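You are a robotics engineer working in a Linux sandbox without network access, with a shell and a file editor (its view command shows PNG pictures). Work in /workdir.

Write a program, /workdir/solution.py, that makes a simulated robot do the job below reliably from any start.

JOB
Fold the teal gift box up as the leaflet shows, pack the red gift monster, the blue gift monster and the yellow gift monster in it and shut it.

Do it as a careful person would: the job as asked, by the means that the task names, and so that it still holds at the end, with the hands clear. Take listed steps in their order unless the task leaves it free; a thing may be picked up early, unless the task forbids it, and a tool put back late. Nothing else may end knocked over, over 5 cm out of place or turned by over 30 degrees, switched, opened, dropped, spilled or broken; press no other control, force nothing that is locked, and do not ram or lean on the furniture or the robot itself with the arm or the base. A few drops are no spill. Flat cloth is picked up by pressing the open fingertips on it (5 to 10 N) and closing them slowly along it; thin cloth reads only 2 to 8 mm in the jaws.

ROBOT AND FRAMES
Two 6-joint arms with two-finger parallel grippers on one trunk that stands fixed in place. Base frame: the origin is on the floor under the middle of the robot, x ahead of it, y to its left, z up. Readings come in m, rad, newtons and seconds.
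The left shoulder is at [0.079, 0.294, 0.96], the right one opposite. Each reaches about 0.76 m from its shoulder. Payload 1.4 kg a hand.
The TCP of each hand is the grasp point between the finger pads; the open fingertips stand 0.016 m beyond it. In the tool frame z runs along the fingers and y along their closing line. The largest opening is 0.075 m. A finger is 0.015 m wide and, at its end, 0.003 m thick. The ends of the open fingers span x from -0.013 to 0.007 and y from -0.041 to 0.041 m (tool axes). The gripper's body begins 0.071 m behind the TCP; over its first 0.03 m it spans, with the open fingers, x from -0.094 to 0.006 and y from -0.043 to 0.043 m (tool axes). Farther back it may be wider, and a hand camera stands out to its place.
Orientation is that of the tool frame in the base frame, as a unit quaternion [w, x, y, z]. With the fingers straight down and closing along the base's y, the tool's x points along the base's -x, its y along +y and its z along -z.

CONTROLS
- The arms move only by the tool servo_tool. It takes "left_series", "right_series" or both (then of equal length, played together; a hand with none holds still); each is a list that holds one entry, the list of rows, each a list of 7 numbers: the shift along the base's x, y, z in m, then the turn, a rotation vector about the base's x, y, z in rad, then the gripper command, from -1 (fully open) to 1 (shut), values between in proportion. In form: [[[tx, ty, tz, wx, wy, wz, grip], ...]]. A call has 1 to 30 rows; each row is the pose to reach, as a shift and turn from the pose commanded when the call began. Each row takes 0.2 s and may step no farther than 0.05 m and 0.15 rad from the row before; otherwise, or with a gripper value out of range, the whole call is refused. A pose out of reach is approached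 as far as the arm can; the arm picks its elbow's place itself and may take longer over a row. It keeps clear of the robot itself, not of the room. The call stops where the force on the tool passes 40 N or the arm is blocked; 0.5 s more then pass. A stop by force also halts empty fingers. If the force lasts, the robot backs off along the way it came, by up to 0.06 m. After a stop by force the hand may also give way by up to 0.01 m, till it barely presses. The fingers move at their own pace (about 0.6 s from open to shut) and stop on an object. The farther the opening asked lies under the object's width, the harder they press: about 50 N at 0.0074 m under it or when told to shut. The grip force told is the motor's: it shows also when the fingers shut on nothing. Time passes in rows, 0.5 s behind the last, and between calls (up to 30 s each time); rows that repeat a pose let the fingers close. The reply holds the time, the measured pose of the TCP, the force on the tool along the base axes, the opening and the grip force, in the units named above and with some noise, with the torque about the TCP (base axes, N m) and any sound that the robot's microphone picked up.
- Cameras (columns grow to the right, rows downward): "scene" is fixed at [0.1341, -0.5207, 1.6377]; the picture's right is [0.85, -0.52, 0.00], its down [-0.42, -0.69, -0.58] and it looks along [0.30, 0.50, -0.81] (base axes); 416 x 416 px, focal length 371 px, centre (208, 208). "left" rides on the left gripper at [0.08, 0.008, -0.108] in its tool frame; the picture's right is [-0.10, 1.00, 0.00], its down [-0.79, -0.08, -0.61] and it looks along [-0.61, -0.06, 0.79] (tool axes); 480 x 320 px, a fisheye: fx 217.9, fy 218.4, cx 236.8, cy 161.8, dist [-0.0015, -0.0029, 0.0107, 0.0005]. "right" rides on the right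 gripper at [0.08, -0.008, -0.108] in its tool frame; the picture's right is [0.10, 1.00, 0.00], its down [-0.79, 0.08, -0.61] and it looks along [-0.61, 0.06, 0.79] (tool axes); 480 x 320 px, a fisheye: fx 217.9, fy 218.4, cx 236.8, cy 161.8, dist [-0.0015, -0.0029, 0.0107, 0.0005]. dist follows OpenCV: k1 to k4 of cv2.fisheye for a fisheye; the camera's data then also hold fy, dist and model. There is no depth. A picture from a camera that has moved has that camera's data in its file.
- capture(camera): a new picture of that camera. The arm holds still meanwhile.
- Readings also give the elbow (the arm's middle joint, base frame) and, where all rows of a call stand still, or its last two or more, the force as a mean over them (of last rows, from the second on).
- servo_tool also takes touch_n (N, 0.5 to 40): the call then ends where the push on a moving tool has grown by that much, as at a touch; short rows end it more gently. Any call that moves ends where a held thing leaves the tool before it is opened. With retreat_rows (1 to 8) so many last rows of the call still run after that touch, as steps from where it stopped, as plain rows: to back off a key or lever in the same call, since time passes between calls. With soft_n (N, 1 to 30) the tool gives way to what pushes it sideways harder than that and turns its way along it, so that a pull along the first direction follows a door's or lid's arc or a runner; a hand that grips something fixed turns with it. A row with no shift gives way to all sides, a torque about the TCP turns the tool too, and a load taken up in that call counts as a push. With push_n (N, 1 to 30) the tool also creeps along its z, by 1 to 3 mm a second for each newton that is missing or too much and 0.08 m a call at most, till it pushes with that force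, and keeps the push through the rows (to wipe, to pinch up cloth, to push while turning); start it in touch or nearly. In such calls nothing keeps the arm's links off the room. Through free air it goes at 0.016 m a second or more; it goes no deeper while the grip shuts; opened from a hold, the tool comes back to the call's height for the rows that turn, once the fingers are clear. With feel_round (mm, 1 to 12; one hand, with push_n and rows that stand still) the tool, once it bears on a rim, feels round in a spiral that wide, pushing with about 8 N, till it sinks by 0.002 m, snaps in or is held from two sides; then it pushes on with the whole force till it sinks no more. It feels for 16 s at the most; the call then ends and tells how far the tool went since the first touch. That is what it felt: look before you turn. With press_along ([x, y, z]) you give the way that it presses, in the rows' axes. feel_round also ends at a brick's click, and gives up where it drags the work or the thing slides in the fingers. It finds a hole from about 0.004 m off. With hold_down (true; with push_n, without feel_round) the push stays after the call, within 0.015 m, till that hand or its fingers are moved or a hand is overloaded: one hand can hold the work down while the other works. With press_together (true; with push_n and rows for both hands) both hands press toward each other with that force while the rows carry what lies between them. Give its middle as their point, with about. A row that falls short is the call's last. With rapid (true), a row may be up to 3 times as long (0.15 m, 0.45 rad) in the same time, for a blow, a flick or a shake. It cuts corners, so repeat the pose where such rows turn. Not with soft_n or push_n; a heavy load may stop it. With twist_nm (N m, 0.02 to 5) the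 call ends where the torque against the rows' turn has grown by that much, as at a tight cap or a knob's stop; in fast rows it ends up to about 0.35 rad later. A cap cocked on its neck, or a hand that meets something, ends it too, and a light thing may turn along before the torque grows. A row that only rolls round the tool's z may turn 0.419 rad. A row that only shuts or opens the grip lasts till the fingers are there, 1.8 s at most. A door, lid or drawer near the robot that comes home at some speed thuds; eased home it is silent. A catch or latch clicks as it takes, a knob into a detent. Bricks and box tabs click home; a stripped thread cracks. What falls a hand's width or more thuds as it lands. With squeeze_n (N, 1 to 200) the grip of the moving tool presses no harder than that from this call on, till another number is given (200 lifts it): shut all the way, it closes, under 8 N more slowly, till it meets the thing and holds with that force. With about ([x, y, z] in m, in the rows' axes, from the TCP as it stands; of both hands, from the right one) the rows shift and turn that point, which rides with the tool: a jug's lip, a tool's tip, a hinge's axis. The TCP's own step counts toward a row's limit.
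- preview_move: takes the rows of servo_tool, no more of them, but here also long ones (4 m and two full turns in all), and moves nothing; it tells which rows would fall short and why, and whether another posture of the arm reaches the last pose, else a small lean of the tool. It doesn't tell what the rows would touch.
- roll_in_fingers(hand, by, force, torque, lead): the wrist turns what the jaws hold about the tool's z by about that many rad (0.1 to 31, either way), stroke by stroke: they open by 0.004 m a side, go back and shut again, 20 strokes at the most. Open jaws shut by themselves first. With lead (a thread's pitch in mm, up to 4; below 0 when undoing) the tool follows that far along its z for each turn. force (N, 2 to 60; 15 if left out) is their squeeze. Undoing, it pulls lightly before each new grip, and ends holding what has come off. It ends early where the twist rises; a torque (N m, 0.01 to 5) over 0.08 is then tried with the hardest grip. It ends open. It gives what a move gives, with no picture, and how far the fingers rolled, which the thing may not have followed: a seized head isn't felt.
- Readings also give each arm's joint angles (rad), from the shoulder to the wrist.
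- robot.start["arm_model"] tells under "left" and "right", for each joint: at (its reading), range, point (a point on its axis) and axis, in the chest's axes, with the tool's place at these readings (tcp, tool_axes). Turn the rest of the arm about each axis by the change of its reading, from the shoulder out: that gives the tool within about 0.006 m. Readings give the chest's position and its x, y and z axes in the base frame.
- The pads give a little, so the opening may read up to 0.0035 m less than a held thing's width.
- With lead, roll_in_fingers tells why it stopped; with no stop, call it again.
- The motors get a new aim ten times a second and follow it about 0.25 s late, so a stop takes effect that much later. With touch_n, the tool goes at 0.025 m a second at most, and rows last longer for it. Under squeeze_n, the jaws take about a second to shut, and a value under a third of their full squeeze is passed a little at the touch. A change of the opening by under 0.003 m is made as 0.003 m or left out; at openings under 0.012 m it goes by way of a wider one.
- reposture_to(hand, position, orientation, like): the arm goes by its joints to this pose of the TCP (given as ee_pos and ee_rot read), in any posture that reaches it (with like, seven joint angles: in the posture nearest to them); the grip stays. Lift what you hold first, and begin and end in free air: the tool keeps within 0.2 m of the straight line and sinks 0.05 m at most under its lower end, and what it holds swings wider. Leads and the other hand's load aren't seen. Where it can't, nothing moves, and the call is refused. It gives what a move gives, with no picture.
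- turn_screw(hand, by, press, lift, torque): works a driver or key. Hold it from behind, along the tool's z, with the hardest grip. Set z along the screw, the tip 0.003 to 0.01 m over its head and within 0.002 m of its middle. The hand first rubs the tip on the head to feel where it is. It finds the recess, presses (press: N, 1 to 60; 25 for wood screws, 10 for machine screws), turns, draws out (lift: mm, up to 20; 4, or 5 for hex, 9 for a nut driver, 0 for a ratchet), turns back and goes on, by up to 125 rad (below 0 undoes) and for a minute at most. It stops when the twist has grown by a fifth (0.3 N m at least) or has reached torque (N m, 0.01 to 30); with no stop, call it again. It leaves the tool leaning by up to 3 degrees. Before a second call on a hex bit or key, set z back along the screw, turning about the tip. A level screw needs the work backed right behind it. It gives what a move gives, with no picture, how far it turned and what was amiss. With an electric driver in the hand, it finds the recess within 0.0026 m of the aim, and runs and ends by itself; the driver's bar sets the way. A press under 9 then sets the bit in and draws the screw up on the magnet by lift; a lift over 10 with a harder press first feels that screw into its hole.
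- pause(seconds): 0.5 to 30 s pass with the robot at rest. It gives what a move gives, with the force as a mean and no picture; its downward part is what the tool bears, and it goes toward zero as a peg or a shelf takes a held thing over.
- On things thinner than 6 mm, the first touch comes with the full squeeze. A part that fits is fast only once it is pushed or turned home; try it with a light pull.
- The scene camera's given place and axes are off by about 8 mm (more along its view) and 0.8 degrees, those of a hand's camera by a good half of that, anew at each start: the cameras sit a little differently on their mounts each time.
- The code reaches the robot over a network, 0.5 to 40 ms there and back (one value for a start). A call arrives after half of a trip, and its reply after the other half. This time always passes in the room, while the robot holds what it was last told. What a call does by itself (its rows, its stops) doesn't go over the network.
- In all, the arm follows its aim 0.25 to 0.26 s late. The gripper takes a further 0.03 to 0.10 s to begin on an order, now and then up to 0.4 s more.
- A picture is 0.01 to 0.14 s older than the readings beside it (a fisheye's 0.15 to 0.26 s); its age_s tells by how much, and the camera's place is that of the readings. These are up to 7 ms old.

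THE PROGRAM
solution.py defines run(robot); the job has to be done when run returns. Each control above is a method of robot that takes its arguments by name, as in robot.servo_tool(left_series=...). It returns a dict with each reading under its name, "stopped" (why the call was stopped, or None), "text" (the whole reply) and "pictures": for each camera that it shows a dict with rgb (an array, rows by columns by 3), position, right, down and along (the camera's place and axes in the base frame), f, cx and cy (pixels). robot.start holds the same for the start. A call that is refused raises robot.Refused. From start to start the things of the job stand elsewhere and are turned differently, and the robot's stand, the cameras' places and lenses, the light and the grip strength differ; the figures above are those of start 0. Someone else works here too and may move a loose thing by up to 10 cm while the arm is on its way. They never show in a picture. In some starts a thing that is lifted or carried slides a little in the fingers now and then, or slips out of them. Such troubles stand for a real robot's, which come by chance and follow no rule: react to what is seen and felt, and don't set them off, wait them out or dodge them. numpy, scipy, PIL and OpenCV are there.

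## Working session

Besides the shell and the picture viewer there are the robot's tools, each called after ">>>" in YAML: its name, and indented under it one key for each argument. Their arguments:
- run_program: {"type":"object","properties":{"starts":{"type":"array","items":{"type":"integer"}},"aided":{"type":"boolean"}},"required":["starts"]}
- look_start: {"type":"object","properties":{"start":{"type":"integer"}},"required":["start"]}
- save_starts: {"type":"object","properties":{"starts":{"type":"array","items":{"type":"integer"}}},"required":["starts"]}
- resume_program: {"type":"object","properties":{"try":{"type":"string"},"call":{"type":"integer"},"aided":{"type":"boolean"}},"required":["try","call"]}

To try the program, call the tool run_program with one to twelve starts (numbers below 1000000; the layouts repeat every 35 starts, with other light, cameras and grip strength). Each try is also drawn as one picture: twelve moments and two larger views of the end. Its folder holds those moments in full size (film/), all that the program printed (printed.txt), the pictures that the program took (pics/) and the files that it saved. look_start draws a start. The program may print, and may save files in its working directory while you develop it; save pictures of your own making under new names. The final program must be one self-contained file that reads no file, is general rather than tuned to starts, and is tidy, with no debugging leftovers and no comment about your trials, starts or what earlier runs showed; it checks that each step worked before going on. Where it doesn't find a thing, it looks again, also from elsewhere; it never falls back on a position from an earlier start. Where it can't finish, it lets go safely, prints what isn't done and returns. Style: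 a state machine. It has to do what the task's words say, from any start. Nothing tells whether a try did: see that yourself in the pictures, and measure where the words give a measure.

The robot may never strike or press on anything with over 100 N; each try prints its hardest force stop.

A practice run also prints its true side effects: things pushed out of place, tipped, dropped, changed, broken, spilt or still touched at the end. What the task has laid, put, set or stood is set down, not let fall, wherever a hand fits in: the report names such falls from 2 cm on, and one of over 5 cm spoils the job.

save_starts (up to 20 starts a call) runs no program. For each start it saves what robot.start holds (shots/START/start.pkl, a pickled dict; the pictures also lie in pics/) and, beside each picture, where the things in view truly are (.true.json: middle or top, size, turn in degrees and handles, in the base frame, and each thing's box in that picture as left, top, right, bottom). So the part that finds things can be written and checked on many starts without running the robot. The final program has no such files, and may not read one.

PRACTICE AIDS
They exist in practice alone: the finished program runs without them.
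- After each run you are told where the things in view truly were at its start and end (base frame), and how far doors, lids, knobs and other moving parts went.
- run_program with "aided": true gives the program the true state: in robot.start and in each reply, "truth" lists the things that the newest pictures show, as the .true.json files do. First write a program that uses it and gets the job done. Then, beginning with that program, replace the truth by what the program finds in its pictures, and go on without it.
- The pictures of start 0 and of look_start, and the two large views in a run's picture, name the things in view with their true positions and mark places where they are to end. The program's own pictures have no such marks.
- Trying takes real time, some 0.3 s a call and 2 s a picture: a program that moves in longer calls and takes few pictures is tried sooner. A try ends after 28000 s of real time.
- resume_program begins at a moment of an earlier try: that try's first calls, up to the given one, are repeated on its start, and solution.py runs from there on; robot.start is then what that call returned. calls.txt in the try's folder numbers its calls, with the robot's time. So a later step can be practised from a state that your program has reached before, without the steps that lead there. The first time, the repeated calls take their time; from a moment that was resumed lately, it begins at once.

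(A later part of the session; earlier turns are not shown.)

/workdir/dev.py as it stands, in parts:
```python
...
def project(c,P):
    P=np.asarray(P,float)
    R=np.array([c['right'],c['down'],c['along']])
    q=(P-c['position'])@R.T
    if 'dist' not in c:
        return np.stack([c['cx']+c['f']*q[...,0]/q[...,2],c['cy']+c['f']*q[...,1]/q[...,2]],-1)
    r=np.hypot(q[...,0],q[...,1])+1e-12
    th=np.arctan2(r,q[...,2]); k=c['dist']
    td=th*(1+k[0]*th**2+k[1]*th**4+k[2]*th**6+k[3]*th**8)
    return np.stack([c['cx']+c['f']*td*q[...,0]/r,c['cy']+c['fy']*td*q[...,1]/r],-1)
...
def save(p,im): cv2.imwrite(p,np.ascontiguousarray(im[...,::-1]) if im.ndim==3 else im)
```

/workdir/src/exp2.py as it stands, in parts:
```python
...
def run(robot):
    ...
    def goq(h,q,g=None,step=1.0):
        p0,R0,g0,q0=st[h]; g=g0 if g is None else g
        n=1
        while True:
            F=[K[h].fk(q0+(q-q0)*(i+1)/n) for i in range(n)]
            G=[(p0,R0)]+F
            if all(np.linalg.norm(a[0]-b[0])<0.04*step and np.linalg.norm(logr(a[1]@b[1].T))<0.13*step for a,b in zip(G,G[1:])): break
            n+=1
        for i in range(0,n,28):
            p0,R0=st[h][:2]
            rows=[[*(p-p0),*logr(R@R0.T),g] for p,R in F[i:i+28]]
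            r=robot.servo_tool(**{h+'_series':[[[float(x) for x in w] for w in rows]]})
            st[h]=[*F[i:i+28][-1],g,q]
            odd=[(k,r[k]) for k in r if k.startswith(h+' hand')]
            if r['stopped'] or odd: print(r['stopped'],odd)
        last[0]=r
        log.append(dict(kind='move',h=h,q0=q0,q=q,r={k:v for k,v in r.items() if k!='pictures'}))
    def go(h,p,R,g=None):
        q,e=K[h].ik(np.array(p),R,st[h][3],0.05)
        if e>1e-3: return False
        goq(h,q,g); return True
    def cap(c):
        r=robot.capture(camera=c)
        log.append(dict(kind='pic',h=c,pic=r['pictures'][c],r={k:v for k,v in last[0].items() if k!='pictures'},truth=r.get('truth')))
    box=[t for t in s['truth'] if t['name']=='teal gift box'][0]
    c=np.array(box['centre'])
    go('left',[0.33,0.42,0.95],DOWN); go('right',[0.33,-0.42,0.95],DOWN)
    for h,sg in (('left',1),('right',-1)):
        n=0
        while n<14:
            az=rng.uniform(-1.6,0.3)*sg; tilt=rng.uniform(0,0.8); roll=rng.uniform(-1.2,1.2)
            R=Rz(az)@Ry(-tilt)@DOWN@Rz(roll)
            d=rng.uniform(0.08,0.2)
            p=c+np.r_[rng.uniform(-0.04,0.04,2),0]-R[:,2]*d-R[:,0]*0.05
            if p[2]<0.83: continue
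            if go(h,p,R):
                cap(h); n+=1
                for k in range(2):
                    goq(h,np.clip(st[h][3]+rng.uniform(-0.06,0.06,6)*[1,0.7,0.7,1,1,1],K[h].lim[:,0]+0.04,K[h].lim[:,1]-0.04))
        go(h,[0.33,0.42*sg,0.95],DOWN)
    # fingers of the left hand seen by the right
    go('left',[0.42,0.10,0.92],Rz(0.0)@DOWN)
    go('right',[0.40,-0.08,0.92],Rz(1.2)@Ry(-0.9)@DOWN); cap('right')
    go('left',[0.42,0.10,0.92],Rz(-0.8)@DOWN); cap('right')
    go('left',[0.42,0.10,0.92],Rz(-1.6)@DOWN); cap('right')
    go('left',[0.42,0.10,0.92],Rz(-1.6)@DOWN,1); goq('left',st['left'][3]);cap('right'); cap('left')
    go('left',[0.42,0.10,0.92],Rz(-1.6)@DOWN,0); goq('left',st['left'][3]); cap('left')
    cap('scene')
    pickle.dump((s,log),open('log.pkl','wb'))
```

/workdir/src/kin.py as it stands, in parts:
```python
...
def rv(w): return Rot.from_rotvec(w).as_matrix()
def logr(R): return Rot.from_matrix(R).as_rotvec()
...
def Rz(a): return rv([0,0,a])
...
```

View /workdir/tmp/a.png

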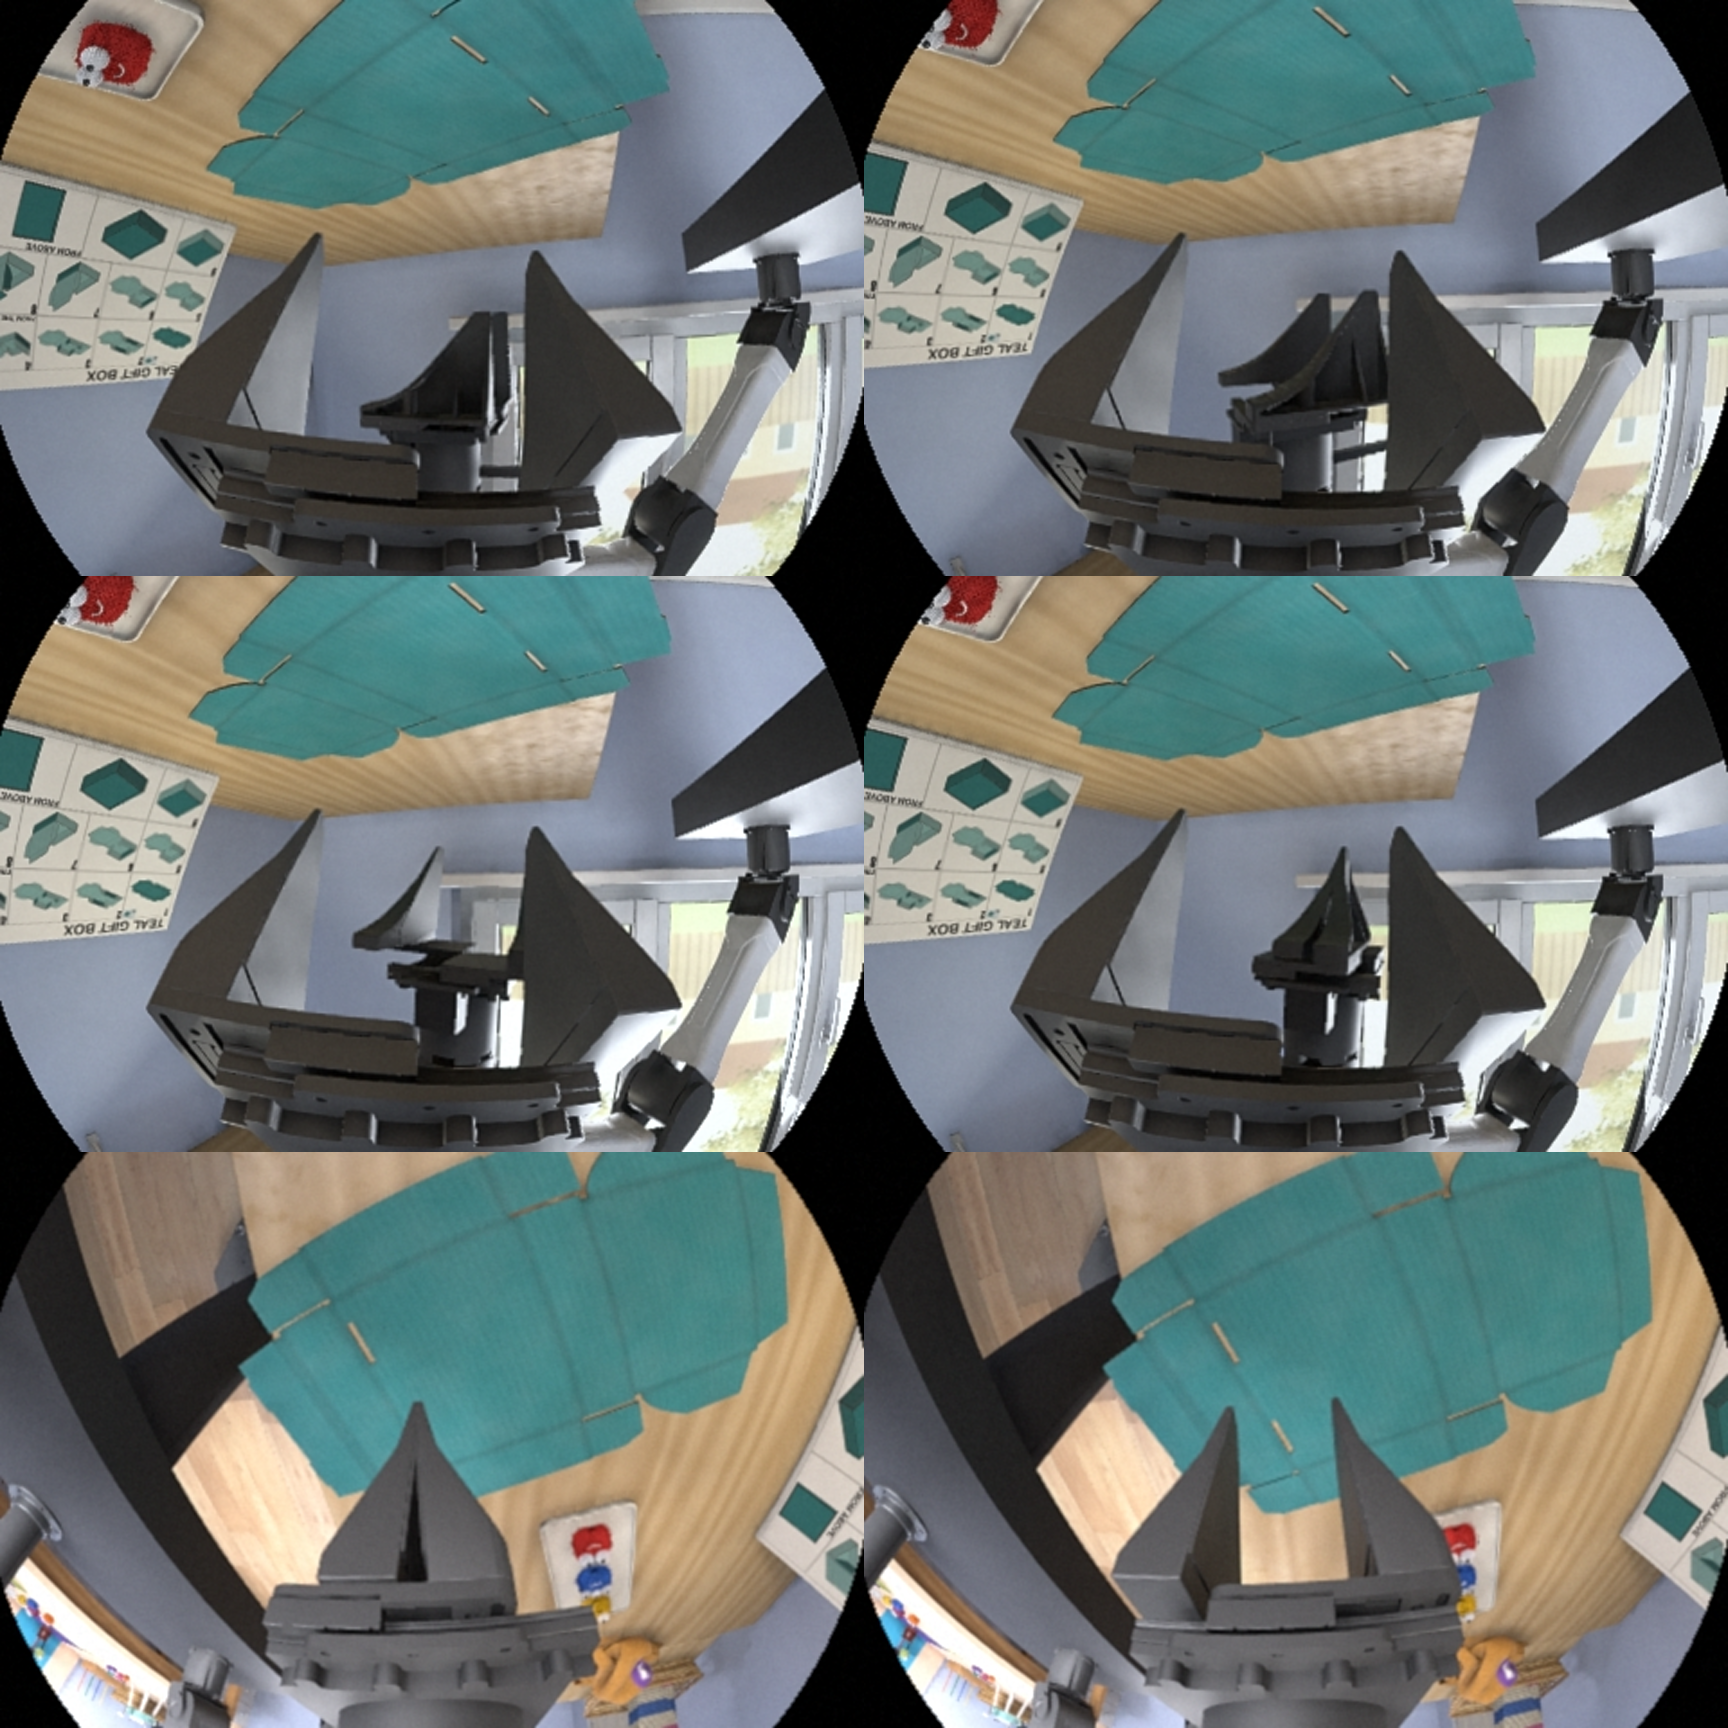

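```bash
cd /workdir; cat > tmp/fit0.py <<'E'
import sys; sys.path[:0]=['/workdir','/workdir/src']
from dev import *
from kin import *
from scipy.ndimage import map_coordinates
from scipy.optimize import least_squares
half=np.array([(33,-176),(33,-179),(66,-179),(66,-176),(83,-176),(85.5,-130),(86,-123.5),None,(92,-129),(126,-129),(136,-109),(136.5,-71),(138,-71),(138,71),(136.5,71),(136,107),(126,127),(92.5,127),None,(86,129),(93,132),(104,142),(115,156),(125.5,175),(125.5,238),(84.5,254),(84.5,261),(79,261),(68,301),(0,301)],dtype=object)
half=[(0,-176)]+list(half)
segs=[]
for a,b in zip(half,half[1:]):
    if a is None or b is None: continue
    a=np.array(a)/1000;b=np.array(b)/1000
    if np.linalg.norm(a-b)<0.008: continue
    segs.append((a,b)); segs.append((b*[-1,1],a*[-1,1]))
PT=[];NR=[];SID=[]
for i,(a,b) in enumerate(segs):
    L=np.linalg.norm(b-a); n=max(1,int((L-0.004)/0.005)); d=(b-a)/L
    for t in (np.arange(n)+.5)/n:
        PT.append(a+d*(0.002+t*(L-0.004))); NR.append([d[1],-d[0]]); SID.append(i//2)
PT=np.array(PT);NR=np.array(NR);SID=np.array(SID)
def cam_with(c,R,p):
    c=dict(c); c['right'],c['down'],c['along']=R.T; c['position']=p; return c
def camR(c): return Rot.from_matrix(np.array([c['right'],c['down'],c['along']]).T).as_matrix()
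def edges(c,Rb,ob,rng,teal,ok):
    P=np.c_[PT,np.full(len(PT),0.003)]; N=np.c_[NR,np.zeros(len(NR))]
    cb=Rb.T@(c['position']-ob)
    P[:,2]=np.where(((cb-P)*N).sum(1)>0,0,0.0028)
    W=P@Rb.T+ob; uv=project(c,W)
    T=np.cross(N,[0,0,1])@Rb.T; t=project(c,W+1e-3*T)-uv; t/=np.linalg.norm(t,axis=1)[:,None]
    n=np.c_[t[:,1],-t[:,0]]; n*=np.sign(((project(c,W+1e-3*N@Rb.T)-uv)*n).sum(1))[:,None]
    s=np.arange(-rng-3,rng+3.01,0.5)
    S=uv[:,None]+s[None,:,None]*n[:,None]
    v=map_coordinates(teal,[S[...,1]-.0,S[...,0]-.0],order=1,mode='nearest'); o=map_coordinates(ok,[S[...,1],S[...,0]],order=1,cval=0)
    g=(v[:,:-6]-v[:,6:]); sc=s[3:-3]
    k=np.argmax((g*np.exp(-0.5*(sc/rng)**2))[:,3:-3],1)+3; i=np.arange(len(k))
    w=np.stack([g[i,k+j] for j in range(-3,4)],1).clip(0); w=(w-0.5*w.max(1,keepdims=True)).clip(0)+1e-9
    off=sc[k]+0.5*(w*np.arange(-3,4)).sum(1)/w.sum(1)
    good=(g[i,k]>25)&(o[i,k+3]>.99)&(o[i,np.minimum(k+9,len(s)-1)]>.99)&(v[i,np.minimum(k+9,len(s)-1)]<-8)&(v[i,np.maximum(k-3,0)]>15)
    return P[good],(uv+off[:,None]*n)[good],n[good],np.nonzero(good)[0]
def fit(c,Rb,ob):
    f=c['rgb'].astype(np.float32); teal=cv2.GaussianBlur(0.5*(f[...,1]+f[...,2])-f[...,0],(0,0),0.6)
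    ok=np.ones(teal.shape,np.float32); ok[:2]=0; ok[-2:]=0
    yy,xx=np.mgrid[:320,:480]; ok[np.hypot(xx-c['cx'],yy-c['cy'])>225]=0
    R=camR(c);p=c['position'].copy()
    for rng in (22,14,8,4,2.5,2.5):
        P,m,n,idx=edges(cam_with(c,R,p),Rb,ob,rng,teal,ok)
        W=P@Rb.T+ob
        def res(x):
            r=((project(cam_with(c,rv(x[:3])@R,p+x[3:]),W)-m)*n).sum(1)
            return np.r_[r,x[3:]*rng*10]
        o=least_squares(res,np.zeros(6),loss='cauchy',f_scale=rng/4,x_scale=[1,1,1,.2,.2,.2])
        R=rv(o.x[:3])@R;p=p+o.x[3:]
    return R,p,P,m,n,idx,o
if __name__=='__main__':
  out=[]
  for run in ('005_start13','005_start11'):
    s,log=pickle.load(open(f'runs/{run}/log.pkl','rb'))
    T={t['name']:t for t in s['truth']}; b=T['teal gift box']
    Rb=Rz(np.radians(b['yaw'])); ob=np.array(b['centre']); ob[2]=0.74
    ims=[]
    for l in log:
        if l['kind']!='pic' or l['h']=='scene': continue
        c=l['pic']; R,p,P,m,n,idx,o=fit(c,Rb,ob); h=l['h']
        R0=camR(c); dR=R@R0.T
        tcp=np.array(l['r'][h+'_ee_pos']); tt=p+dR@(tcp-c['position'])
        print(run,h,len(P),np.std(o.fun).round(2),'rot deg',np.degrees(logr(dR)).round(2),'cam mm',((p-c['position'])*1e3).round(1),'tcp mm',((tt-tcp)*1e3).round(1))
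        im=c['rgb'].copy()
        for u in project(cam_with(c,R,p),P@Rb.T+ob): cv2.circle(im,tuple(np.round(u).astype(int)),1,(255,0,0),-1)
        ims.append(im); out.append(dict(run=run,l=l,R=R,p=p,P=P,m=m,n=n,idx=idx,Rb=Rb,ob=ob,res=o.fun[:-3]))
    save('tmp/a.png',np.vstack([np.hstack(ims[i*4:i*4+4]) for i in range(1,6)]))
  pickle.dump(out,open('tmp/fits.pkl','wb'))
E
python3 tmp/fit0.py
```

```text
005_start13 left 166 0.11 rot deg [ 3.32  1.43 -1.08] cam mm [-8.2 18.2 -2.5] tcp mm [-9.7 18.5 -6.9]
005_start13 left 116 0.2 rot deg [-0.62  0.51  1.81] cam mm [ 5.9 12.3  2.4] tcp mm [ 8.3 10.9  3.6]
005_start13 left 117 0.15 rot deg [ 1.41 -0.54 -2.4 ] cam mm [6.3 7.1 4.1] tcp mm [2.2 8.7 1.3]
005_start13 left 119 0.25 rot deg [-0.86  0.88  1.51] cam mm [11.  10.1 -2. ] tcp mm [11.5  7.5 -0.2]
005_start13 left 139 0.16 rot deg [ 1.53  1.24 -3.77] cam mm [-4.6 13.5  6.4] tcp mm [-7.6  9.   3.7]
005_start13 left 149 0.18 rot deg [2.06 1.15 2.34] cam mm [-2.9  6.3 -2.2] tcp mm [ 0.3 10.2 -7. ]
005_start13 left 149 0.17 rot deg [-0.4  -0.21 -3.59] cam mm [-1.9 12.9  4.2] tcp mm [-2.8  6.4  4.7]
005_start13 left 179 0.13 rot deg [0.59 2.02 0.14] cam mm [-1.9 11.5  4.1] tcp mm [-4.1 12.5 -0.2]
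005_start13 left 165 0.11 rot deg [ 2.54 -0.04 -2.73] cam mm [-10.6   4.1  -2. ] tcp mm [-8.1  2.8  0.4]
005_start13 left 136 0.15 rot deg [0.61 2.43 1.67] cam mm [-0.9 13.5 -2. ] tcp mm [ 1.3 13.7 -3.1]
005_start13 left 149 0.1 rot deg [ 1.14 -1.39 -2.76] cam mm [-7.8 12.8 -4.8] tcp mm [-8.3  8.5 -2.9]
005_start13 left 152 0.17 rot deg [0.04 1.98 1.66] cam mm [-1.5 11.5 -5.6] tcp mm [ 1.4 11.6 -5.8]
005_start13 left 168 0.22 rot deg [-1.96 -0.98 -2.5 ] cam mm [ 8.7 18.3  0.6] tcp mm [ 6.5 12.9  4.4]
005_start13 left 169 0.15 rot deg [ 3.23  1.37 -3.18] cam mm [-5.6 15.7  1. ] tcp mm [-9.4 13.8 -3.7]
005_start13 right 168 0.18 rot deg [ 0.8   2.75 -3.42] cam mm [-3.1 -6.7 -7.9] tcp mm [-0.7 -4.9 -5.9]
005_start13 right 183 0.18 rot deg [-1.32  3.58  1.91] cam mm [ 9.4 -5.1 -0.4] tcp mm [ 4.1 -2.8 -8.4]
005_start13 right 146 0.11 rot deg [ 0.13 -1.7  -0.51] cam mm [ 1.7  4.9 -0.5] tcp mm [4.2 4.2 2.5]
005_start13 right 162 0.17 rot deg [ 1.18  5.16 -4.96] cam mm [ -7.7  -2.5 -10.3] tcp mm [-1.7 -1.9 -8.2]
005_start13 right 138 0.21 rot deg [ 2.54  0.44 -0.93] cam mm [ 8.4  2.4 -9.2] tcp mm [ 9.7  5.2 -4.1]
005_start13 right 91 1.12 rot deg [-27.31   9.8    3.87] cam mm [ 49.1 126.   59.6] tcp mm [26.3 78.5 18.7]
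005_start13 right 145 0.12 rot deg [1.22 1.52 0.92] cam mm [ 7.1 -6.2 -0.6] tcp mm [ 4.5 -2.7 -3. ]
005_start13 right 153 0.13 rot deg [ 1.59  2.61 -6.  ] cam mm [12.9  2.5 -9.2] tcp mm [ 14.3  -5.4 -12.3]
005_start13 right 110 0.16 rot deg [-0.26  3.05 -6.02] cam mm [ -7.9  -7.3 -10.3] tcp mm [-3.6 -2.4 -8. ]
005_start13 right 140 0.19 rot deg [-2.14  3.45  1.23] cam mm [ 0.2 -2.9 -7.5] tcp mm [ -5.2  -4.3 -12.9]
005_start13 right 158 0.11 rot deg [ 1.82  0.88 -1.38] cam mm [ 5.   0.  -1.6] tcp mm [ 6.1  0.1 -0.1]
005_start13 right 153 0.15 rot deg [1.66 4.31 0.7 ] cam mm [ 16.  -12.3   3. ] tcp mm [11.6 -9.2 -5.4]
005_start13 right 177 0.17 rot deg [-1.78  2.81 -2.21] cam mm [8.9 3.6 0.2] tcp mm [ 7.6 -2.6 -6.6]
005_start13 right 156 0.17 rot deg [ 2.25  4.83 -4.82] cam mm [-8.  -4.1 -9.4] tcp mm [-0.7 -2.9 -4.8]
005_start13 right 165 0.15 rot deg [ 0.07  4.63 -3.38] cam mm [-7.2 -8.6 -1. ] tcp mm [ -0.8 -11.4  -4.7]
005_start13 right 158 0.16 rot deg [ 1.75  2.97 -1.1 ] cam mm [-2.2 -0.2 -1.8] tcp mm [-0.2 -0.8 -0.3]
005_start13 right 158 0.17 rot deg [ 1.73  2.97 -1.08] cam mm [-2.3 -0.4 -1.6] tcp mm [-0.4 -1.  -0.1]
005_start13 right 158 0.16 rot deg [ 1.74  2.97 -1.07] cam mm [-2.2 -0.4 -1.6] tcp mm [-0.3 -1.  -0.1]
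005_start13 left 145 0.15 rot deg [-0.18  0.53 -0.42] cam mm [ 8.1 11.1  1.6] tcp mm [ 6.6 10.9  1.9]
005_start13 left 141 0.21 rot deg [-0.15  0.5  -0.44] cam mm [ 8.2 10.7  1.8] tcp mm [ 6.7 10.5  2.1]
005_start11 left 168 0.65 rot deg [ 2.39 -0.2  -0.86] cam mm [ 0.  13.1 -0.6] tcp mm [-0.1 13.2 -1.1]
005_start11 left 128 0.19 rot deg [-1.49 -0.32  1.45] cam mm [ 0.9 -3.9 -0.8] tcp mm [ 3.9 -6.6  1.8]
005_start11 left 128 0.18 rot deg [ 0.3  -1.65 -2.28] cam mm [ 7.3 -7.8  1.9] tcp mm [ 4.8 -7.6  1.4]
005_start11 left 129 0.2 rot deg [-1.54  0.43  1.17] cam mm [ 1.9 -5.8 -8.4] tcp mm [ 2.7 -9.4 -5.9]
005_start11 left 138 0.13 rot deg [-0.31 -0.99 -2.4 ] cam mm [ 2.3  6.4 -0.7] tcp mm [2.7 1.4 1.3]
005_start11 left 146 0.15 rot deg [-0.27 -1.28 -0.05] cam mm [ 5.2 -4.1 -2. ] tcp mm [ 6.4 -4.4 -0.6]
005_start11 left 144 0.11 rot deg [-1.46 -1.78 -3.04] cam mm [ 4.   9.4 -3.8] tcp mm [ 6.1  2.  -0.5]
005_start11 left 170 0.2 rot deg [-1.65  0.87 -0.29] cam mm [ 5.   2.4 -1.1] tcp mm [ 3.9  0.  -2. ]
005_start11 left 163 0.17 rot deg [ 1.03 -1.98 -2.65] cam mm [-3.2  6.8 -4.4] tcp mm [1.7 3.5 0. ]
005_start11 left 129 0.15 rot deg [-0.23  1.08  0.62] cam mm [-2.4 -3.7  2.4] tcp mm [-1.6 -3.9  3.1]
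005_start11 left 147 0.16 rot deg [-1.96 -1.63 -2.87] cam mm [ 9.5  4.  -5.7] tcp mm [ 9.5 -3.4 -1.5]
005_start11 left 160 0.21 rot deg [ 1.04  1.47 -2.72] cam mm [ 5.  11.5  5.5] tcp mm [2.2 7.1 2.1]
005_start11 left 150 0.15 rot deg [ 0.34 -2.77  1.07] cam mm [ 5.7 -1.5 -6.3] tcp mm [10.5  0.6 -2.6]
005_start11 left 150 0.17 rot deg [-1.41 -1.82 -0.96] cam mm [ 5.1  3.6 -7.3] tcp mm [ 6.5  0.2 -3.1]
005_start11 right 193 0.18 rot deg [ 0.12  2.79 -3.97] cam mm [  5.3 -19.   -2.3] tcp mm [  8.7 -20.9  -3.5]
005_start11 right 196 0.21 rot deg [-3.14  5.08  2.  ] cam mm [  7.6 -12.1   3. ] tcp mm [  0.6 -11.3  -9.9]
005_start11 right 149 0.15 rot deg [-0.29 -0.52 -0.34] cam mm [-6.4 -0.1 -1.2] tcp mm [-5.4 -1.  -0.7]
005_start11 right 197 0.2 rot deg [ 0.35  4.87 -4.57] cam mm [-8.2 -9.8 -9.6] tcp mm [-3.  -9.8 -9.2]
005_start11 right 157 0.3 rot deg [-0.61  2.81  2.78] cam mm [ 10.4 -14.6  -0.9] tcp mm [  4.7 -10.   -6.7]
005_start11 right 149 0.14 rot deg [-0.64  0.81  0.58] cam mm [-1.6 -2.3  2.7] tcp mm [-3.  -2.3  1.2]
005_start11 right 158 0.27 rot deg [ 0.91  2.7  -4.14] cam mm [ 0.6 -4.6 -3.2] tcp mm [ 4.2 -7.4 -4.2]
005_start11 right 164 0.18 rot deg [ 0.57  2.78 -1.22] cam mm [ 3.5 -4.6 -1.2] tcp mm [ 1.  -6.1 -5.7]
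005_start11 right 142 1.44 rot deg [-13.12   8.91   4.84] cam mm [63.  32.9 53.3] tcp mm [43.9 20.7 24.1]
005_start11 right 159 0.17 rot deg [ 1.41 -0.4   2.02] cam mm [ 2.7 -2.5 -8.1] tcp mm [-0.1  1.8 -5.3]
005_start11 right 186 0.2 rot deg [ 0.44  5.1  -2.65] cam mm [-4.9 -9.4 -7. ] tcp mm [ -5.5 -11.2 -10.4]
005_start11 right 183 0.2 rot deg [-1.78  4.9  -4.26] cam mm [-10.9 -11.   -9.6] tcp mm [ -6.1 -12.6 -13.4]
005_start11 right 180 0.19 rot deg [0.87 1.98 3.14] cam mm [  6.4 -11.9  -0.5] tcp mm [-1.1 -7.9 -0.9]
005_start11 right 158 0.21 rot deg [1.02 1.3  1.69] cam mm [ 2.5 -5.9 -0.1] tcp mm [ 1.  -1.4 -2.7]
005_start11 right 232 0.13 rot deg [ 0.24  4.64 -3.37] cam mm [ -8.7 -17.3  -1.6] tcp mm [ -2.4 -20.   -4.9]
005_start11 right 234 0.14 rot deg [ 1.99  2.88 -0.86] cam mm [-5.7 -7.7 -4.5] tcp mm [-4.2 -8.1 -2.3]
005_start11 right 234 0.13 rot deg [ 1.98  2.87 -0.87] cam mm [-6.  -7.8 -4.4] tcp mm [-4.5 -8.2 -2.3]
005_start11 right 235 0.14 rot deg [ 1.98  2.86 -0.88] cam mm [-6.1 -7.6 -4.6] tcp mm [-4.6 -8.  -2.5]
005_start11 left 136 0.16 rot deg [-0.78 -0.08 -0.58] cam mm [ 4.8 -6.5 -6.3] tcp mm [ 4.1 -7.9 -5.2]
005_start11 left 133 0.16 rot deg [-0.76 -0.16 -0.62] cam mm [ 4.5 -6.7 -6.1] tcp mm [ 3.9 -7.9 -5.1]
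```

View /workdir/tmp/a.png

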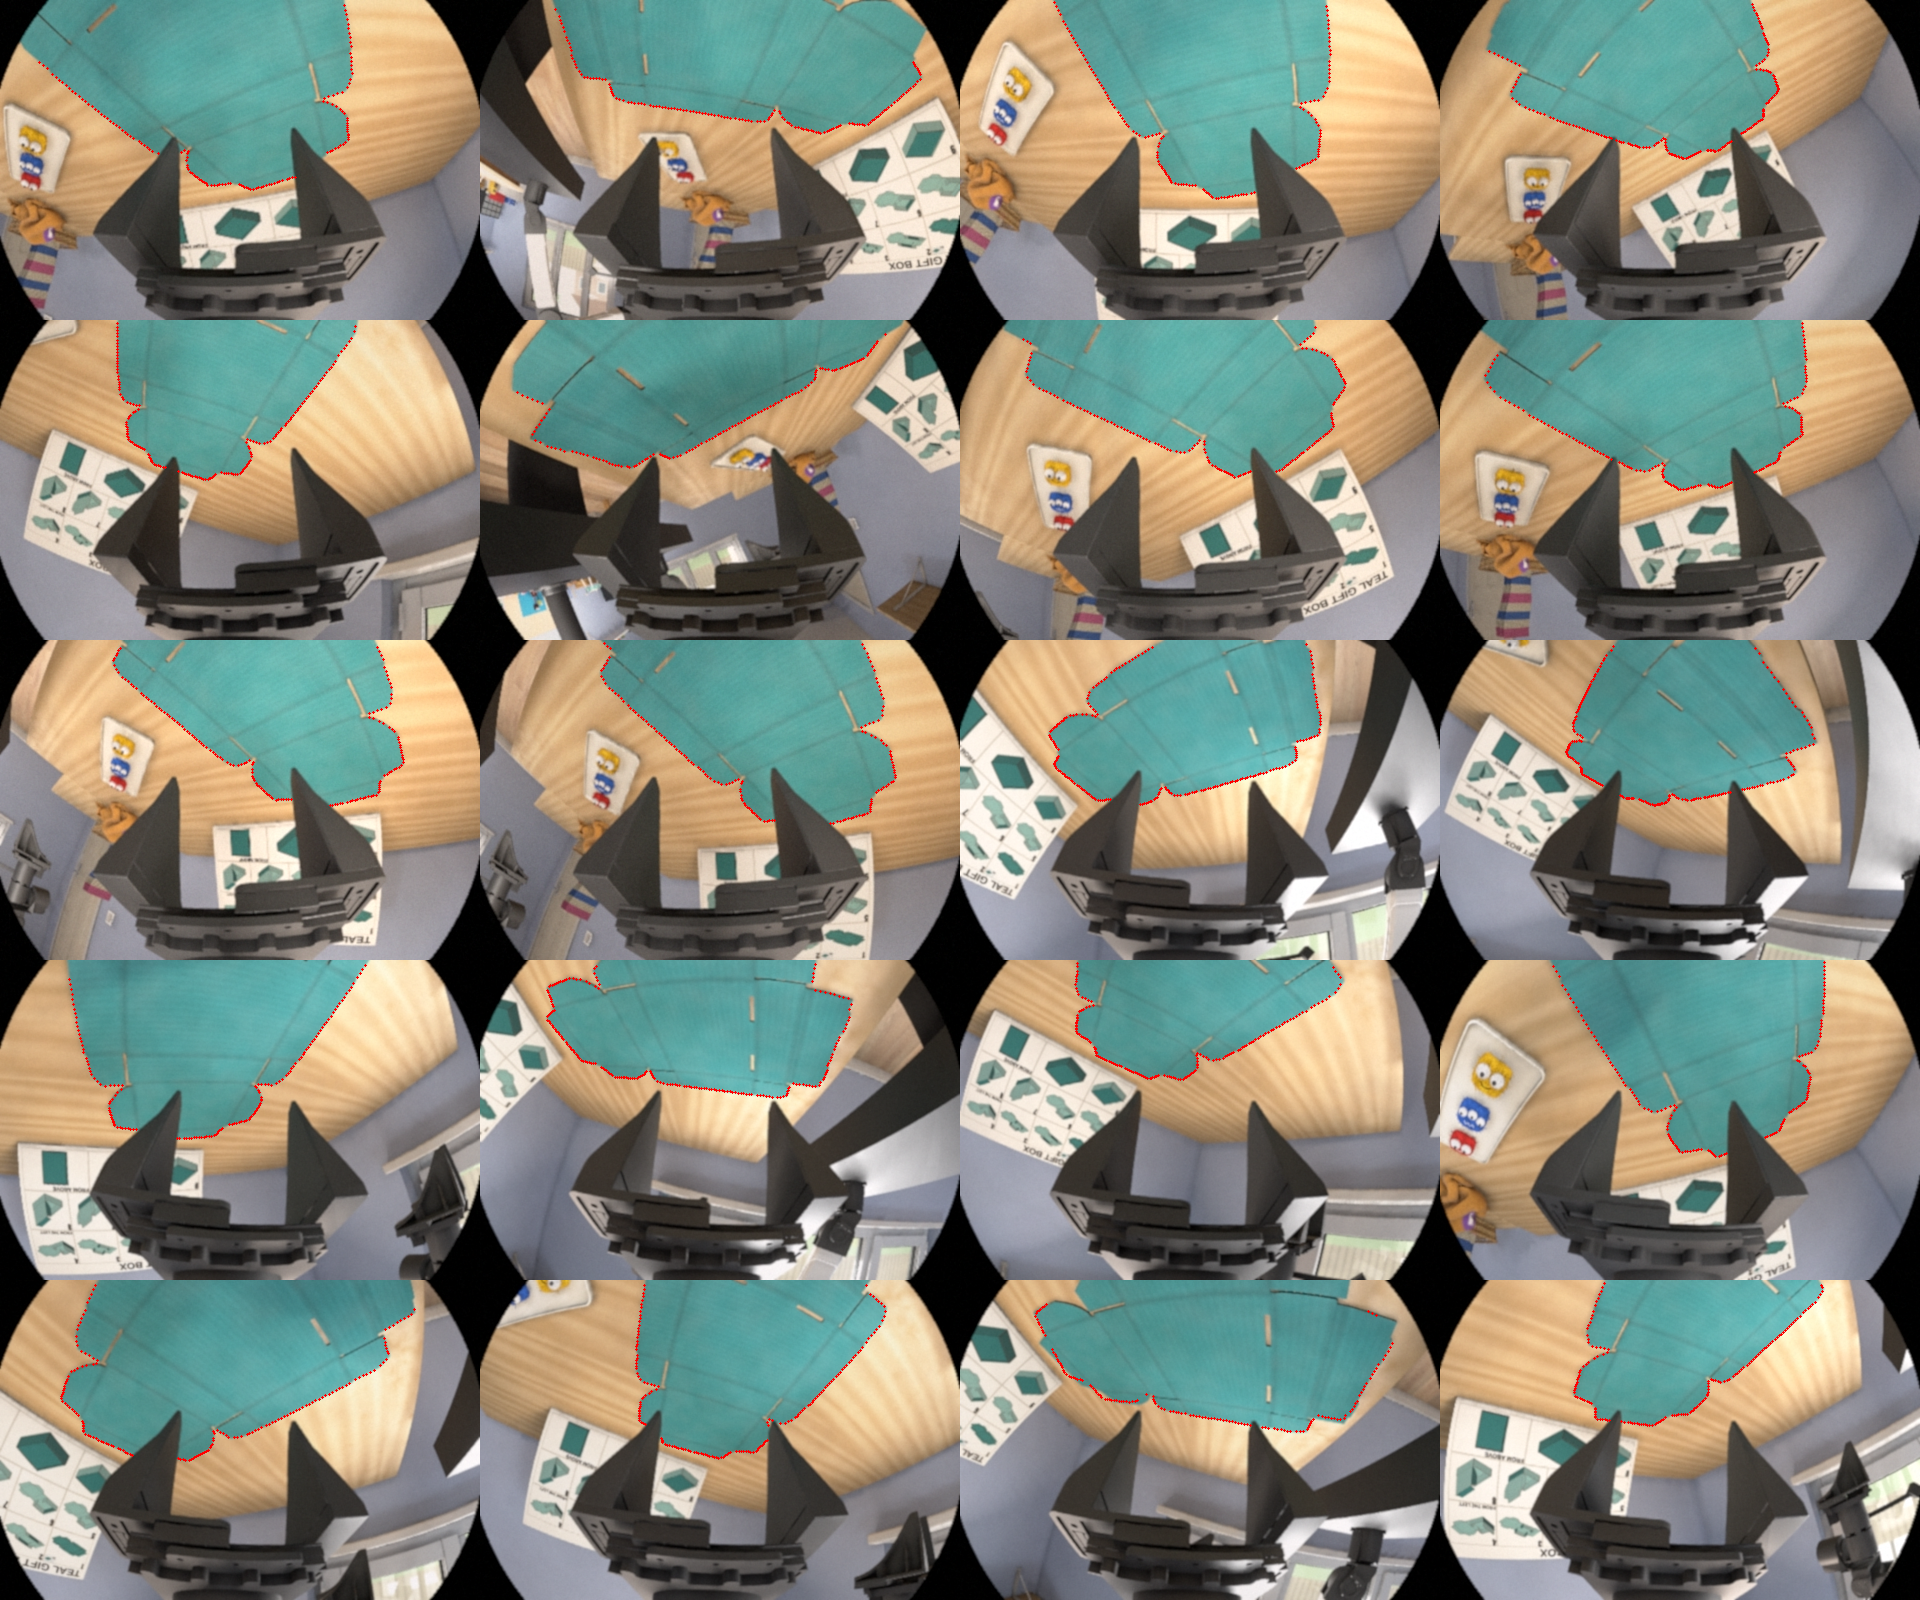

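```bash
cd /workdir; python3 - <<'E'
s=open('src/exp2.py').read()
s=s.replace("        for i in range(0,n,28):","        F+=[F[-1]]*4; n+=4\n        for i in range(0,n,28):")
s=s.replace("while n<14:","while n<13:").replace("for k in range(2):","for k in range(1):")
s=s.replace("l['q']","l['q']").replace("K[h].lim[:,1]-0.04))\n","K[h].lim[:,1]-0.04)); cap(h)\n")
s=s.replace("tilt=rng.uniform(0,0.8)","tilt=rng.uniform(-0.1,0.7)").replace("d=rng.uniform(0.08,0.2)","d=rng.uniform(0.1,0.2)").replace("-R[:,0]*0.05","+R[:,0]*0.01")
a=s.index("    # fingers"); b=s.index("    pickle.dump")
s=s[:a]+s[b:]
open('src/exp2.py','w').write(s)
E
cat src/kin.py src/exp2.py > solution.py
```

```text
(no output)
```

>>> run_program:
  starts: [13]
  aided: true

```text
start 13: the program ran to its end; ended at 142 s after 108 calls; force stops 0; side effects: none; picture: runs/006_start13/film.png
truly, at the start (base frame, m): teal gift box middle [0.441, 0.059, 0.741], turned -70.0 degrees; gift monster middle [0.573, -0.158, 0.76], turned -166.0 degrees; teal gift box inside top [0.442, 0.059, 0.743], turned -70.0 degrees; gift monster middle [0.593, -0.237, 0.759], turned -166.0 degrees; gift monster middle [0.613, -0.314, 0.76], turned -166.0 degrees; teal gift box inner wall middle [0.296, 0.005, 0.741], turned to -0.0 degrees (shut 90.0, open 0.0); teal gift box wall top middle [0.322, 0.015, 0.741], turned to -0.0 degrees (shut 90.0, open 0.0); teal gift box left front ear middle [0.308, 0.131, 0.741], turned to -0.0 degrees (shut 90.0, open 0.0); teal gift box front wall middle [0.348, 0.025, 0.741], turned to -0.0 degrees (shut 90.0, open 0.0); teal gift box right front ear middle [0.386, -0.082, 0.741], turned to -0.0 degrees (shut 90.0, open 0.0); teal gift box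 left side middle [0.401, 0.165, 0.741], turned to 0.0 degrees (shut 90.0, open 0.0); teal gift box right side middle [0.48, -0.048, 0.741], turned to 0.0 degrees (shut 90.0, open 0.0); gift tray middle [0.593, -0.236, 0.745], turned -166.0 degrees; teal gift box left back ear middle [0.494, 0.199, 0.741], turned to 0.0 degrees (shut 90.0, open 0.0); teal gift box back wall middle [0.533, 0.093, 0.741], turned to -0.0 degrees (shut 90.0, open 0.0); teal gift box right back ear middle [0.572, -0.014, 0.741], turned to 0.0 degrees (shut 90.0, open 0.0)
truly, at the end (base frame, m): teal gift box middle [0.441, 0.059, 0.741], turned -70.0 degrees; gift monster middle [0.573, -0.158, 0.76], turned -166.0 degrees; teal gift box inside top [0.442, 0.059, 0.743], turned -70.0 degrees; gift monster middle [0.593, -0.237, 0.759], turned -166.0 degrees; gift monster middle [0.613, -0.314, 0.76], turned -166.0 degrees; teal gift box left side middle [0.401, 0.165, 0.741], turned to 0.0 degrees (shut 90.0, open 0.0); teal gift box left back ear middle [0.494, 0.199, 0.741], turned to 0.0 degrees (shut 90.0, open 0.0); teal gift box left front ear middle [0.308, 0.131, 0.741], turned to -0.0 degrees (shut 90.0, open 0.0); gift tray middle [0.593, -0.236, 0.745], turned -166.0 degrees; teal gift box left lid wing middle [0.588, 0.223, 0.741], turned to 0.0 degrees (shut 90.0, open 0.0); teal gift box right front ear middle [0.386, -0.082, 0.741], turned to -0.0 degrees (shut 90.0, open 0.0); orange jumper middle [0.713, -0.537, 0.769], its own corners (two of the hem, then the upper outer ends) [[0.819, -0.544, 0.744], [0.615, -0.608, 0.743], [0.659, -0.548, 0.743], [0.71, -0.486, 0.743]], the middle of its top edge [0.744, -0.592, 0.741], 17% lying open; teal gift box back wall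 middle [0.533, 0.093, 0.741], turned to -0.0 degrees (shut 90.0, open 0.0); teal gift box right side middle [0.48, -0.048, 0.741], turned to 0.0 degrees (shut 90.0, open 0.0); teal gift box front wall middle [0.348, 0.025, 0.741], turned to -0.0 degrees (shut 90.0, open 0.0)
truly, parts that move: teal gift box inner wall turns from 90 (shut) to 0 (open) degrees: -0 at the start, -0 to -0 on the way, -0 at the end; teal gift box wall top turns from 90 (shut) to 0 (open) degrees: -0 at the start, -0 to -0 on the way, -0 at the end; teal gift box left front ear turns from 90 (shut) to 0 (open) degrees: -0 at the start, -0 to -0 on the way, -0 at the end; teal gift box front wall turns from 90 (shut) to 0 (open) degrees: -0 at the start, -0 to -0 on the way, -0 at the end; teal gift box right front ear turns from 90 (shut) to 0 (open) degrees: -0 at the start, -0 to -0 on the way, -0 at the end; teal gift box left side turns from 90 (shut) to 0 (open) degrees: 0 at the start, 0 to 0 on the way, 0 at the end; teal gift box right side turns from 90 (shut) to 0 (open) degrees: 0 at the start, 0 to 0 on the way, 0 at the end; teal gift box left back ear turns from 90 (shut) to 0 (open) degrees: 0 at the start, 0 to 0 on the way, 0 at the end
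```

```bash
cd /workdir; sed -i "s/('005_start13','005_start11')/('006_start13',)/" tmp/fit0.py; python3 tmp/fit0.py
```

```text
006_start13 left 167 0.11 rot deg [ 1.12 -0.02 -0.13] cam mm [-6.2  9.7 -2.7] tcp mm [-6.2 10.5 -3. ]
006_start13 left 172 0.13 rot deg [ 0.98 -0.05 -0.13] cam mm [-6.6  9.5 -4.1] tcp mm [-6.6 10.  -4.4]
006_start13 left 192 0.2 rot deg [ 0.51 -0.22 -0.41] cam mm [-3.2 11.8 -0.7] tcp mm [-3.6 11.6 -1. ]
006_start13 left 192 0.2 rot deg [ 0.55 -0.19 -0.56] cam mm [-3.4 11.6 -0.9] tcp mm [-3.9 11.2 -1.3]
006_start13 left 169 0.09 rot deg [ 1.23 -0.18 -0.46] cam mm [-5.6  9.6 -0.2] tcp mm [-5.4  9.9  0.4]
006_start13 left 167 0.13 rot deg [ 1.29 -0.12 -0.44] cam mm [-5.8  9.4 -0.2] tcp mm [-5.6  9.9  0.4]
006_start13 left 160 0.16 rot deg [-0.03  0.18 -0.69] cam mm [5.4 9.9 2. ] tcp mm [3.8 9.8 2.1]
006_start13 left 160 0.16 rot deg [ 0.01  0.17 -0.59] cam mm [ 6.  11.4  1.9] tcp mm [ 4.6 11.4  1.8]
006_start13 left 166 0.14 rot deg [-0.28  0.52 -0.49] cam mm [ 5.7  9.8 -0.7] tcp mm [ 4.2  9.6 -0.1]
006_start13 left 182 0.17 rot deg [-0.53  0.39 -0.75] cam mm [ 6.3  9.3 -0.9] tcp mm [4.3 8.8 0.3]
006_start13 left 149 0.17 rot deg [-0.15  0.42 -0.61] cam mm [ 7.6 10.5  0.7] tcp mm [ 5.9 10.6  1.2]
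006_start13 left 148 0.18 rot deg [ 0.06  0.6  -0.74] cam mm [ 8.8 10.9  1.2] tcp mm [ 6.6 11.3  1.3]
006_start13 left 182 0.14 rot deg [ 1.16 -0.24 -0.59] cam mm [-2.7 13.8  0.4] tcp mm [-2.9 13.6  0.1]
006_start13 left 183 0.13 rot deg [ 1.23 -0.27 -0.54] cam mm [-2.4 14.1 -0.4] tcp mm [-2.7 14.  -0.9]
006_start13 left 141 0.18 rot deg [ 0.82 -0.36 -0.73] cam mm [-3.2  8.5  3.7] tcp mm [-2.7  8.8  4.1]
006_start13 left 133 0.17 rot deg [ 0.59 -0.19 -0.7 ] cam mm [-2.9  7.7  4.1] tcp mm [-2.6  7.7  4.3]
006_start13 left 166 0.15 rot deg [ 0.88  0.04 -0.55] cam mm [-0.3 12.9  2.4] tcp mm [-0.8 13.3  1.5]
006_start13 left 177 0.17 rot deg [ 1.13 -0.12 -0.7 ] cam mm [ 0.1 14.5  1.8] tcp mm [-0.5 14.9  0.7]
006_start13 left 162 0.16 rot deg [ 0.81 -0.18 -0.74] cam mm [-2.1  6.9  4.3] tcp mm [-1.9  7.3  4.5]
006_start13 left 161 0.15 rot deg [ 0.86 -0.05 -0.36] cam mm [-1.2  8.6  4.7] tcp mm [-1.1  9.7  4.7]
006_start13 left 170 0.18 rot deg [ 0.53  0.18 -0.34] cam mm [ 3.6 11.7  3.5] tcp mm [ 2.9 12.5  2.7]
006_start13 left 171 0.14 rot deg [ 0.32 -0.04 -0.55] cam mm [ 4.5 11.9  3.4] tcp mm [ 3.9 12.1  3. ]
006_start13 left 164 0.18 rot deg [ 1.56  0.38 -0.22] cam mm [-4.3  4.1  0.1] tcp mm [-4.7  6.3  0.6]
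006_start13 left 162 0.16 rot deg [ 1.46  0.31 -0.05] cam mm [-4.3  3.6  0.6] tcp mm [-4.8  5.9  1.1]
006_start13 left 173 0.21 rot deg [ 1.38  0.37 -0.61] cam mm [-6.   1.3  1.5] tcp mm [-6.   2.6  2.2]
006_start13 left 173 0.19 rot deg [ 1.49  0.49 -0.7 ] cam mm [-5.8  0.   1.9] tcp mm [-5.8  1.5  2.8]
006_start13 right 156 0.12 rot deg [ 0.83  2.18 -1.66] cam mm [ 7.2  0.8 -2.6] tcp mm [ 6.1 -1.3 -5.9]
006_start13 right 151 0.16 rot deg [ 1.06  2.1  -1.73] cam mm [ 7.   1.1 -2.5] tcp mm [ 6.  -1.  -5.6]
006_start13 right 188 0.18 rot deg [ 1.21  2.42 -2.3 ] cam mm [ -2.3  -3.8 -12.2] tcp mm [-2.6 -1.  -9.3]
006_start13 right 156 0.16 rot deg [ 0.94  2.45 -2.57] cam mm [ -1.4  -6.  -11.4] tcp mm [-1.1 -3.2 -8.6]
006_start13 right 134 0.14 rot deg [ 0.76  2.78 -1.54] cam mm [ -0.1  -2.2 -10.6] tcp mm [-1.3 -0.6 -8.3]
006_start13 right 166 0.19 rot deg [ 1.28  2.79 -1.26] cam mm [ -0.8  -1.1 -11.7] tcp mm [-2.5  0.9 -9. ]
006_start13 right 165 0.13 rot deg [ 1.1   1.65 -2.12] cam mm [11.3 -2.1 -1.7] tcp mm [ 9.1 -5.4 -5.5]
006_start13 right 158 0.15 rot deg [ 1.14  1.56 -2.02] cam mm [ 9.7 -1.1 -1.8] tcp mm [ 7.1 -3.9 -5.4]
006_start13 right 138 0.17 rot deg [ 0.9   2.52 -2.2 ] cam mm [ -3.3  -3.4 -11.4] tcp mm [-3.7 -0.4 -8.1]
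006_start13 right 208 0.18 rot deg [ 1.23  2.5  -2.12] cam mm [ -3.2  -3.9 -11.6] tcp mm [-3.4 -0.9 -8.1]
006_start13 right 175 0.11 rot deg [ 0.89  1.56 -2.34] cam mm [11.5 -3.1 -1.9] tcp mm [ 7.9 -6.8 -5.7]
006_start13 right 172 0.13 rot deg [ 0.94  1.51 -2.13] cam mm [ 9.8 -1.3 -1.7] tcp mm [ 6.4 -4.5 -5.5]
006_start13 right 176 0.14 rot deg [ 1.    2.52 -1.9 ] cam mm [-0.7  0.4 -8.7] tcp mm [-0.7  1.1 -7.7]
006_start13 right 182 0.17 rot deg [ 1.07  2.46 -1.89] cam mm [-0.5 -0.1 -8.6] tcp mm [-0.4  0.8 -7.3]
006_start13 right 186 0.17 rot deg [ 1.21  2.34 -2.49] cam mm [-2.  -2.3 -8.9] tcp mm [-1.3  0.1 -6.3]
006_start13 right 182 0.2 rot deg [ 1.01  2.43 -2.66] cam mm [-2.  -4.5 -9.4] tcp mm [-1.1 -2.1 -6.9]
006_start13 right 153 0.25 rot deg [ 1.14  2.41 -2.01] cam mm [ 2.7 -1.7 -9.6] tcp mm [ 2.6 -1.1 -8.9]
006_start13 right 157 0.3 rot deg [ 0.94  2.34 -2.06] cam mm [ 2.9 -2.  -9.2] tcp mm [ 3.3 -1.9 -8.9]
006_start13 right 198 0.22 rot deg [ 0.96  2.13 -1.5 ] cam mm [ 3.3  1.2 -4.2] tcp mm [ 3.6 -0.7 -6.6]
006_start13 right 197 0.22 rot deg [ 0.97  2.07 -1.16] cam mm [ 2.4  2.3 -4. ] tcp mm [ 2.2  1.  -6.3]
006_start13 right 159 0.21 rot deg [ 0.46  1.49 -2.49] cam mm [11.4 -5.9 -4.1] tcp mm [ 6.  -8.4 -6.5]
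006_start13 right 162 0.21 rot deg [ 0.52  1.58 -2.87] cam mm [13.8 -7.1 -4.5] tcp mm [ 7.7 -9.9 -7.1]
006_start13 right 151 0.14 rot deg [ 0.44  2.41 -2.19] cam mm [ 6.1  2.  -2.2] tcp mm [ 4.9 -0.6 -5.4]
006_start13 right 154 0.14 rot deg [ 0.27  2.22 -2.5 ] cam mm [ 7.7  1.8 -2.2] tcp mm [ 7.3 -1.5 -5.2]
006_start13 right 181 0.18 rot deg [ 1.34  2.87 -1.79] cam mm [-2.5 -0.5 -8.2] tcp mm [-1.9  1.  -5.3]
006_start13 right 198 0.18 rot deg [ 1.51  2.79 -1.74] cam mm [-2.  -0.5 -9. ] tcp mm [-1.5  1.3 -5.8]
```

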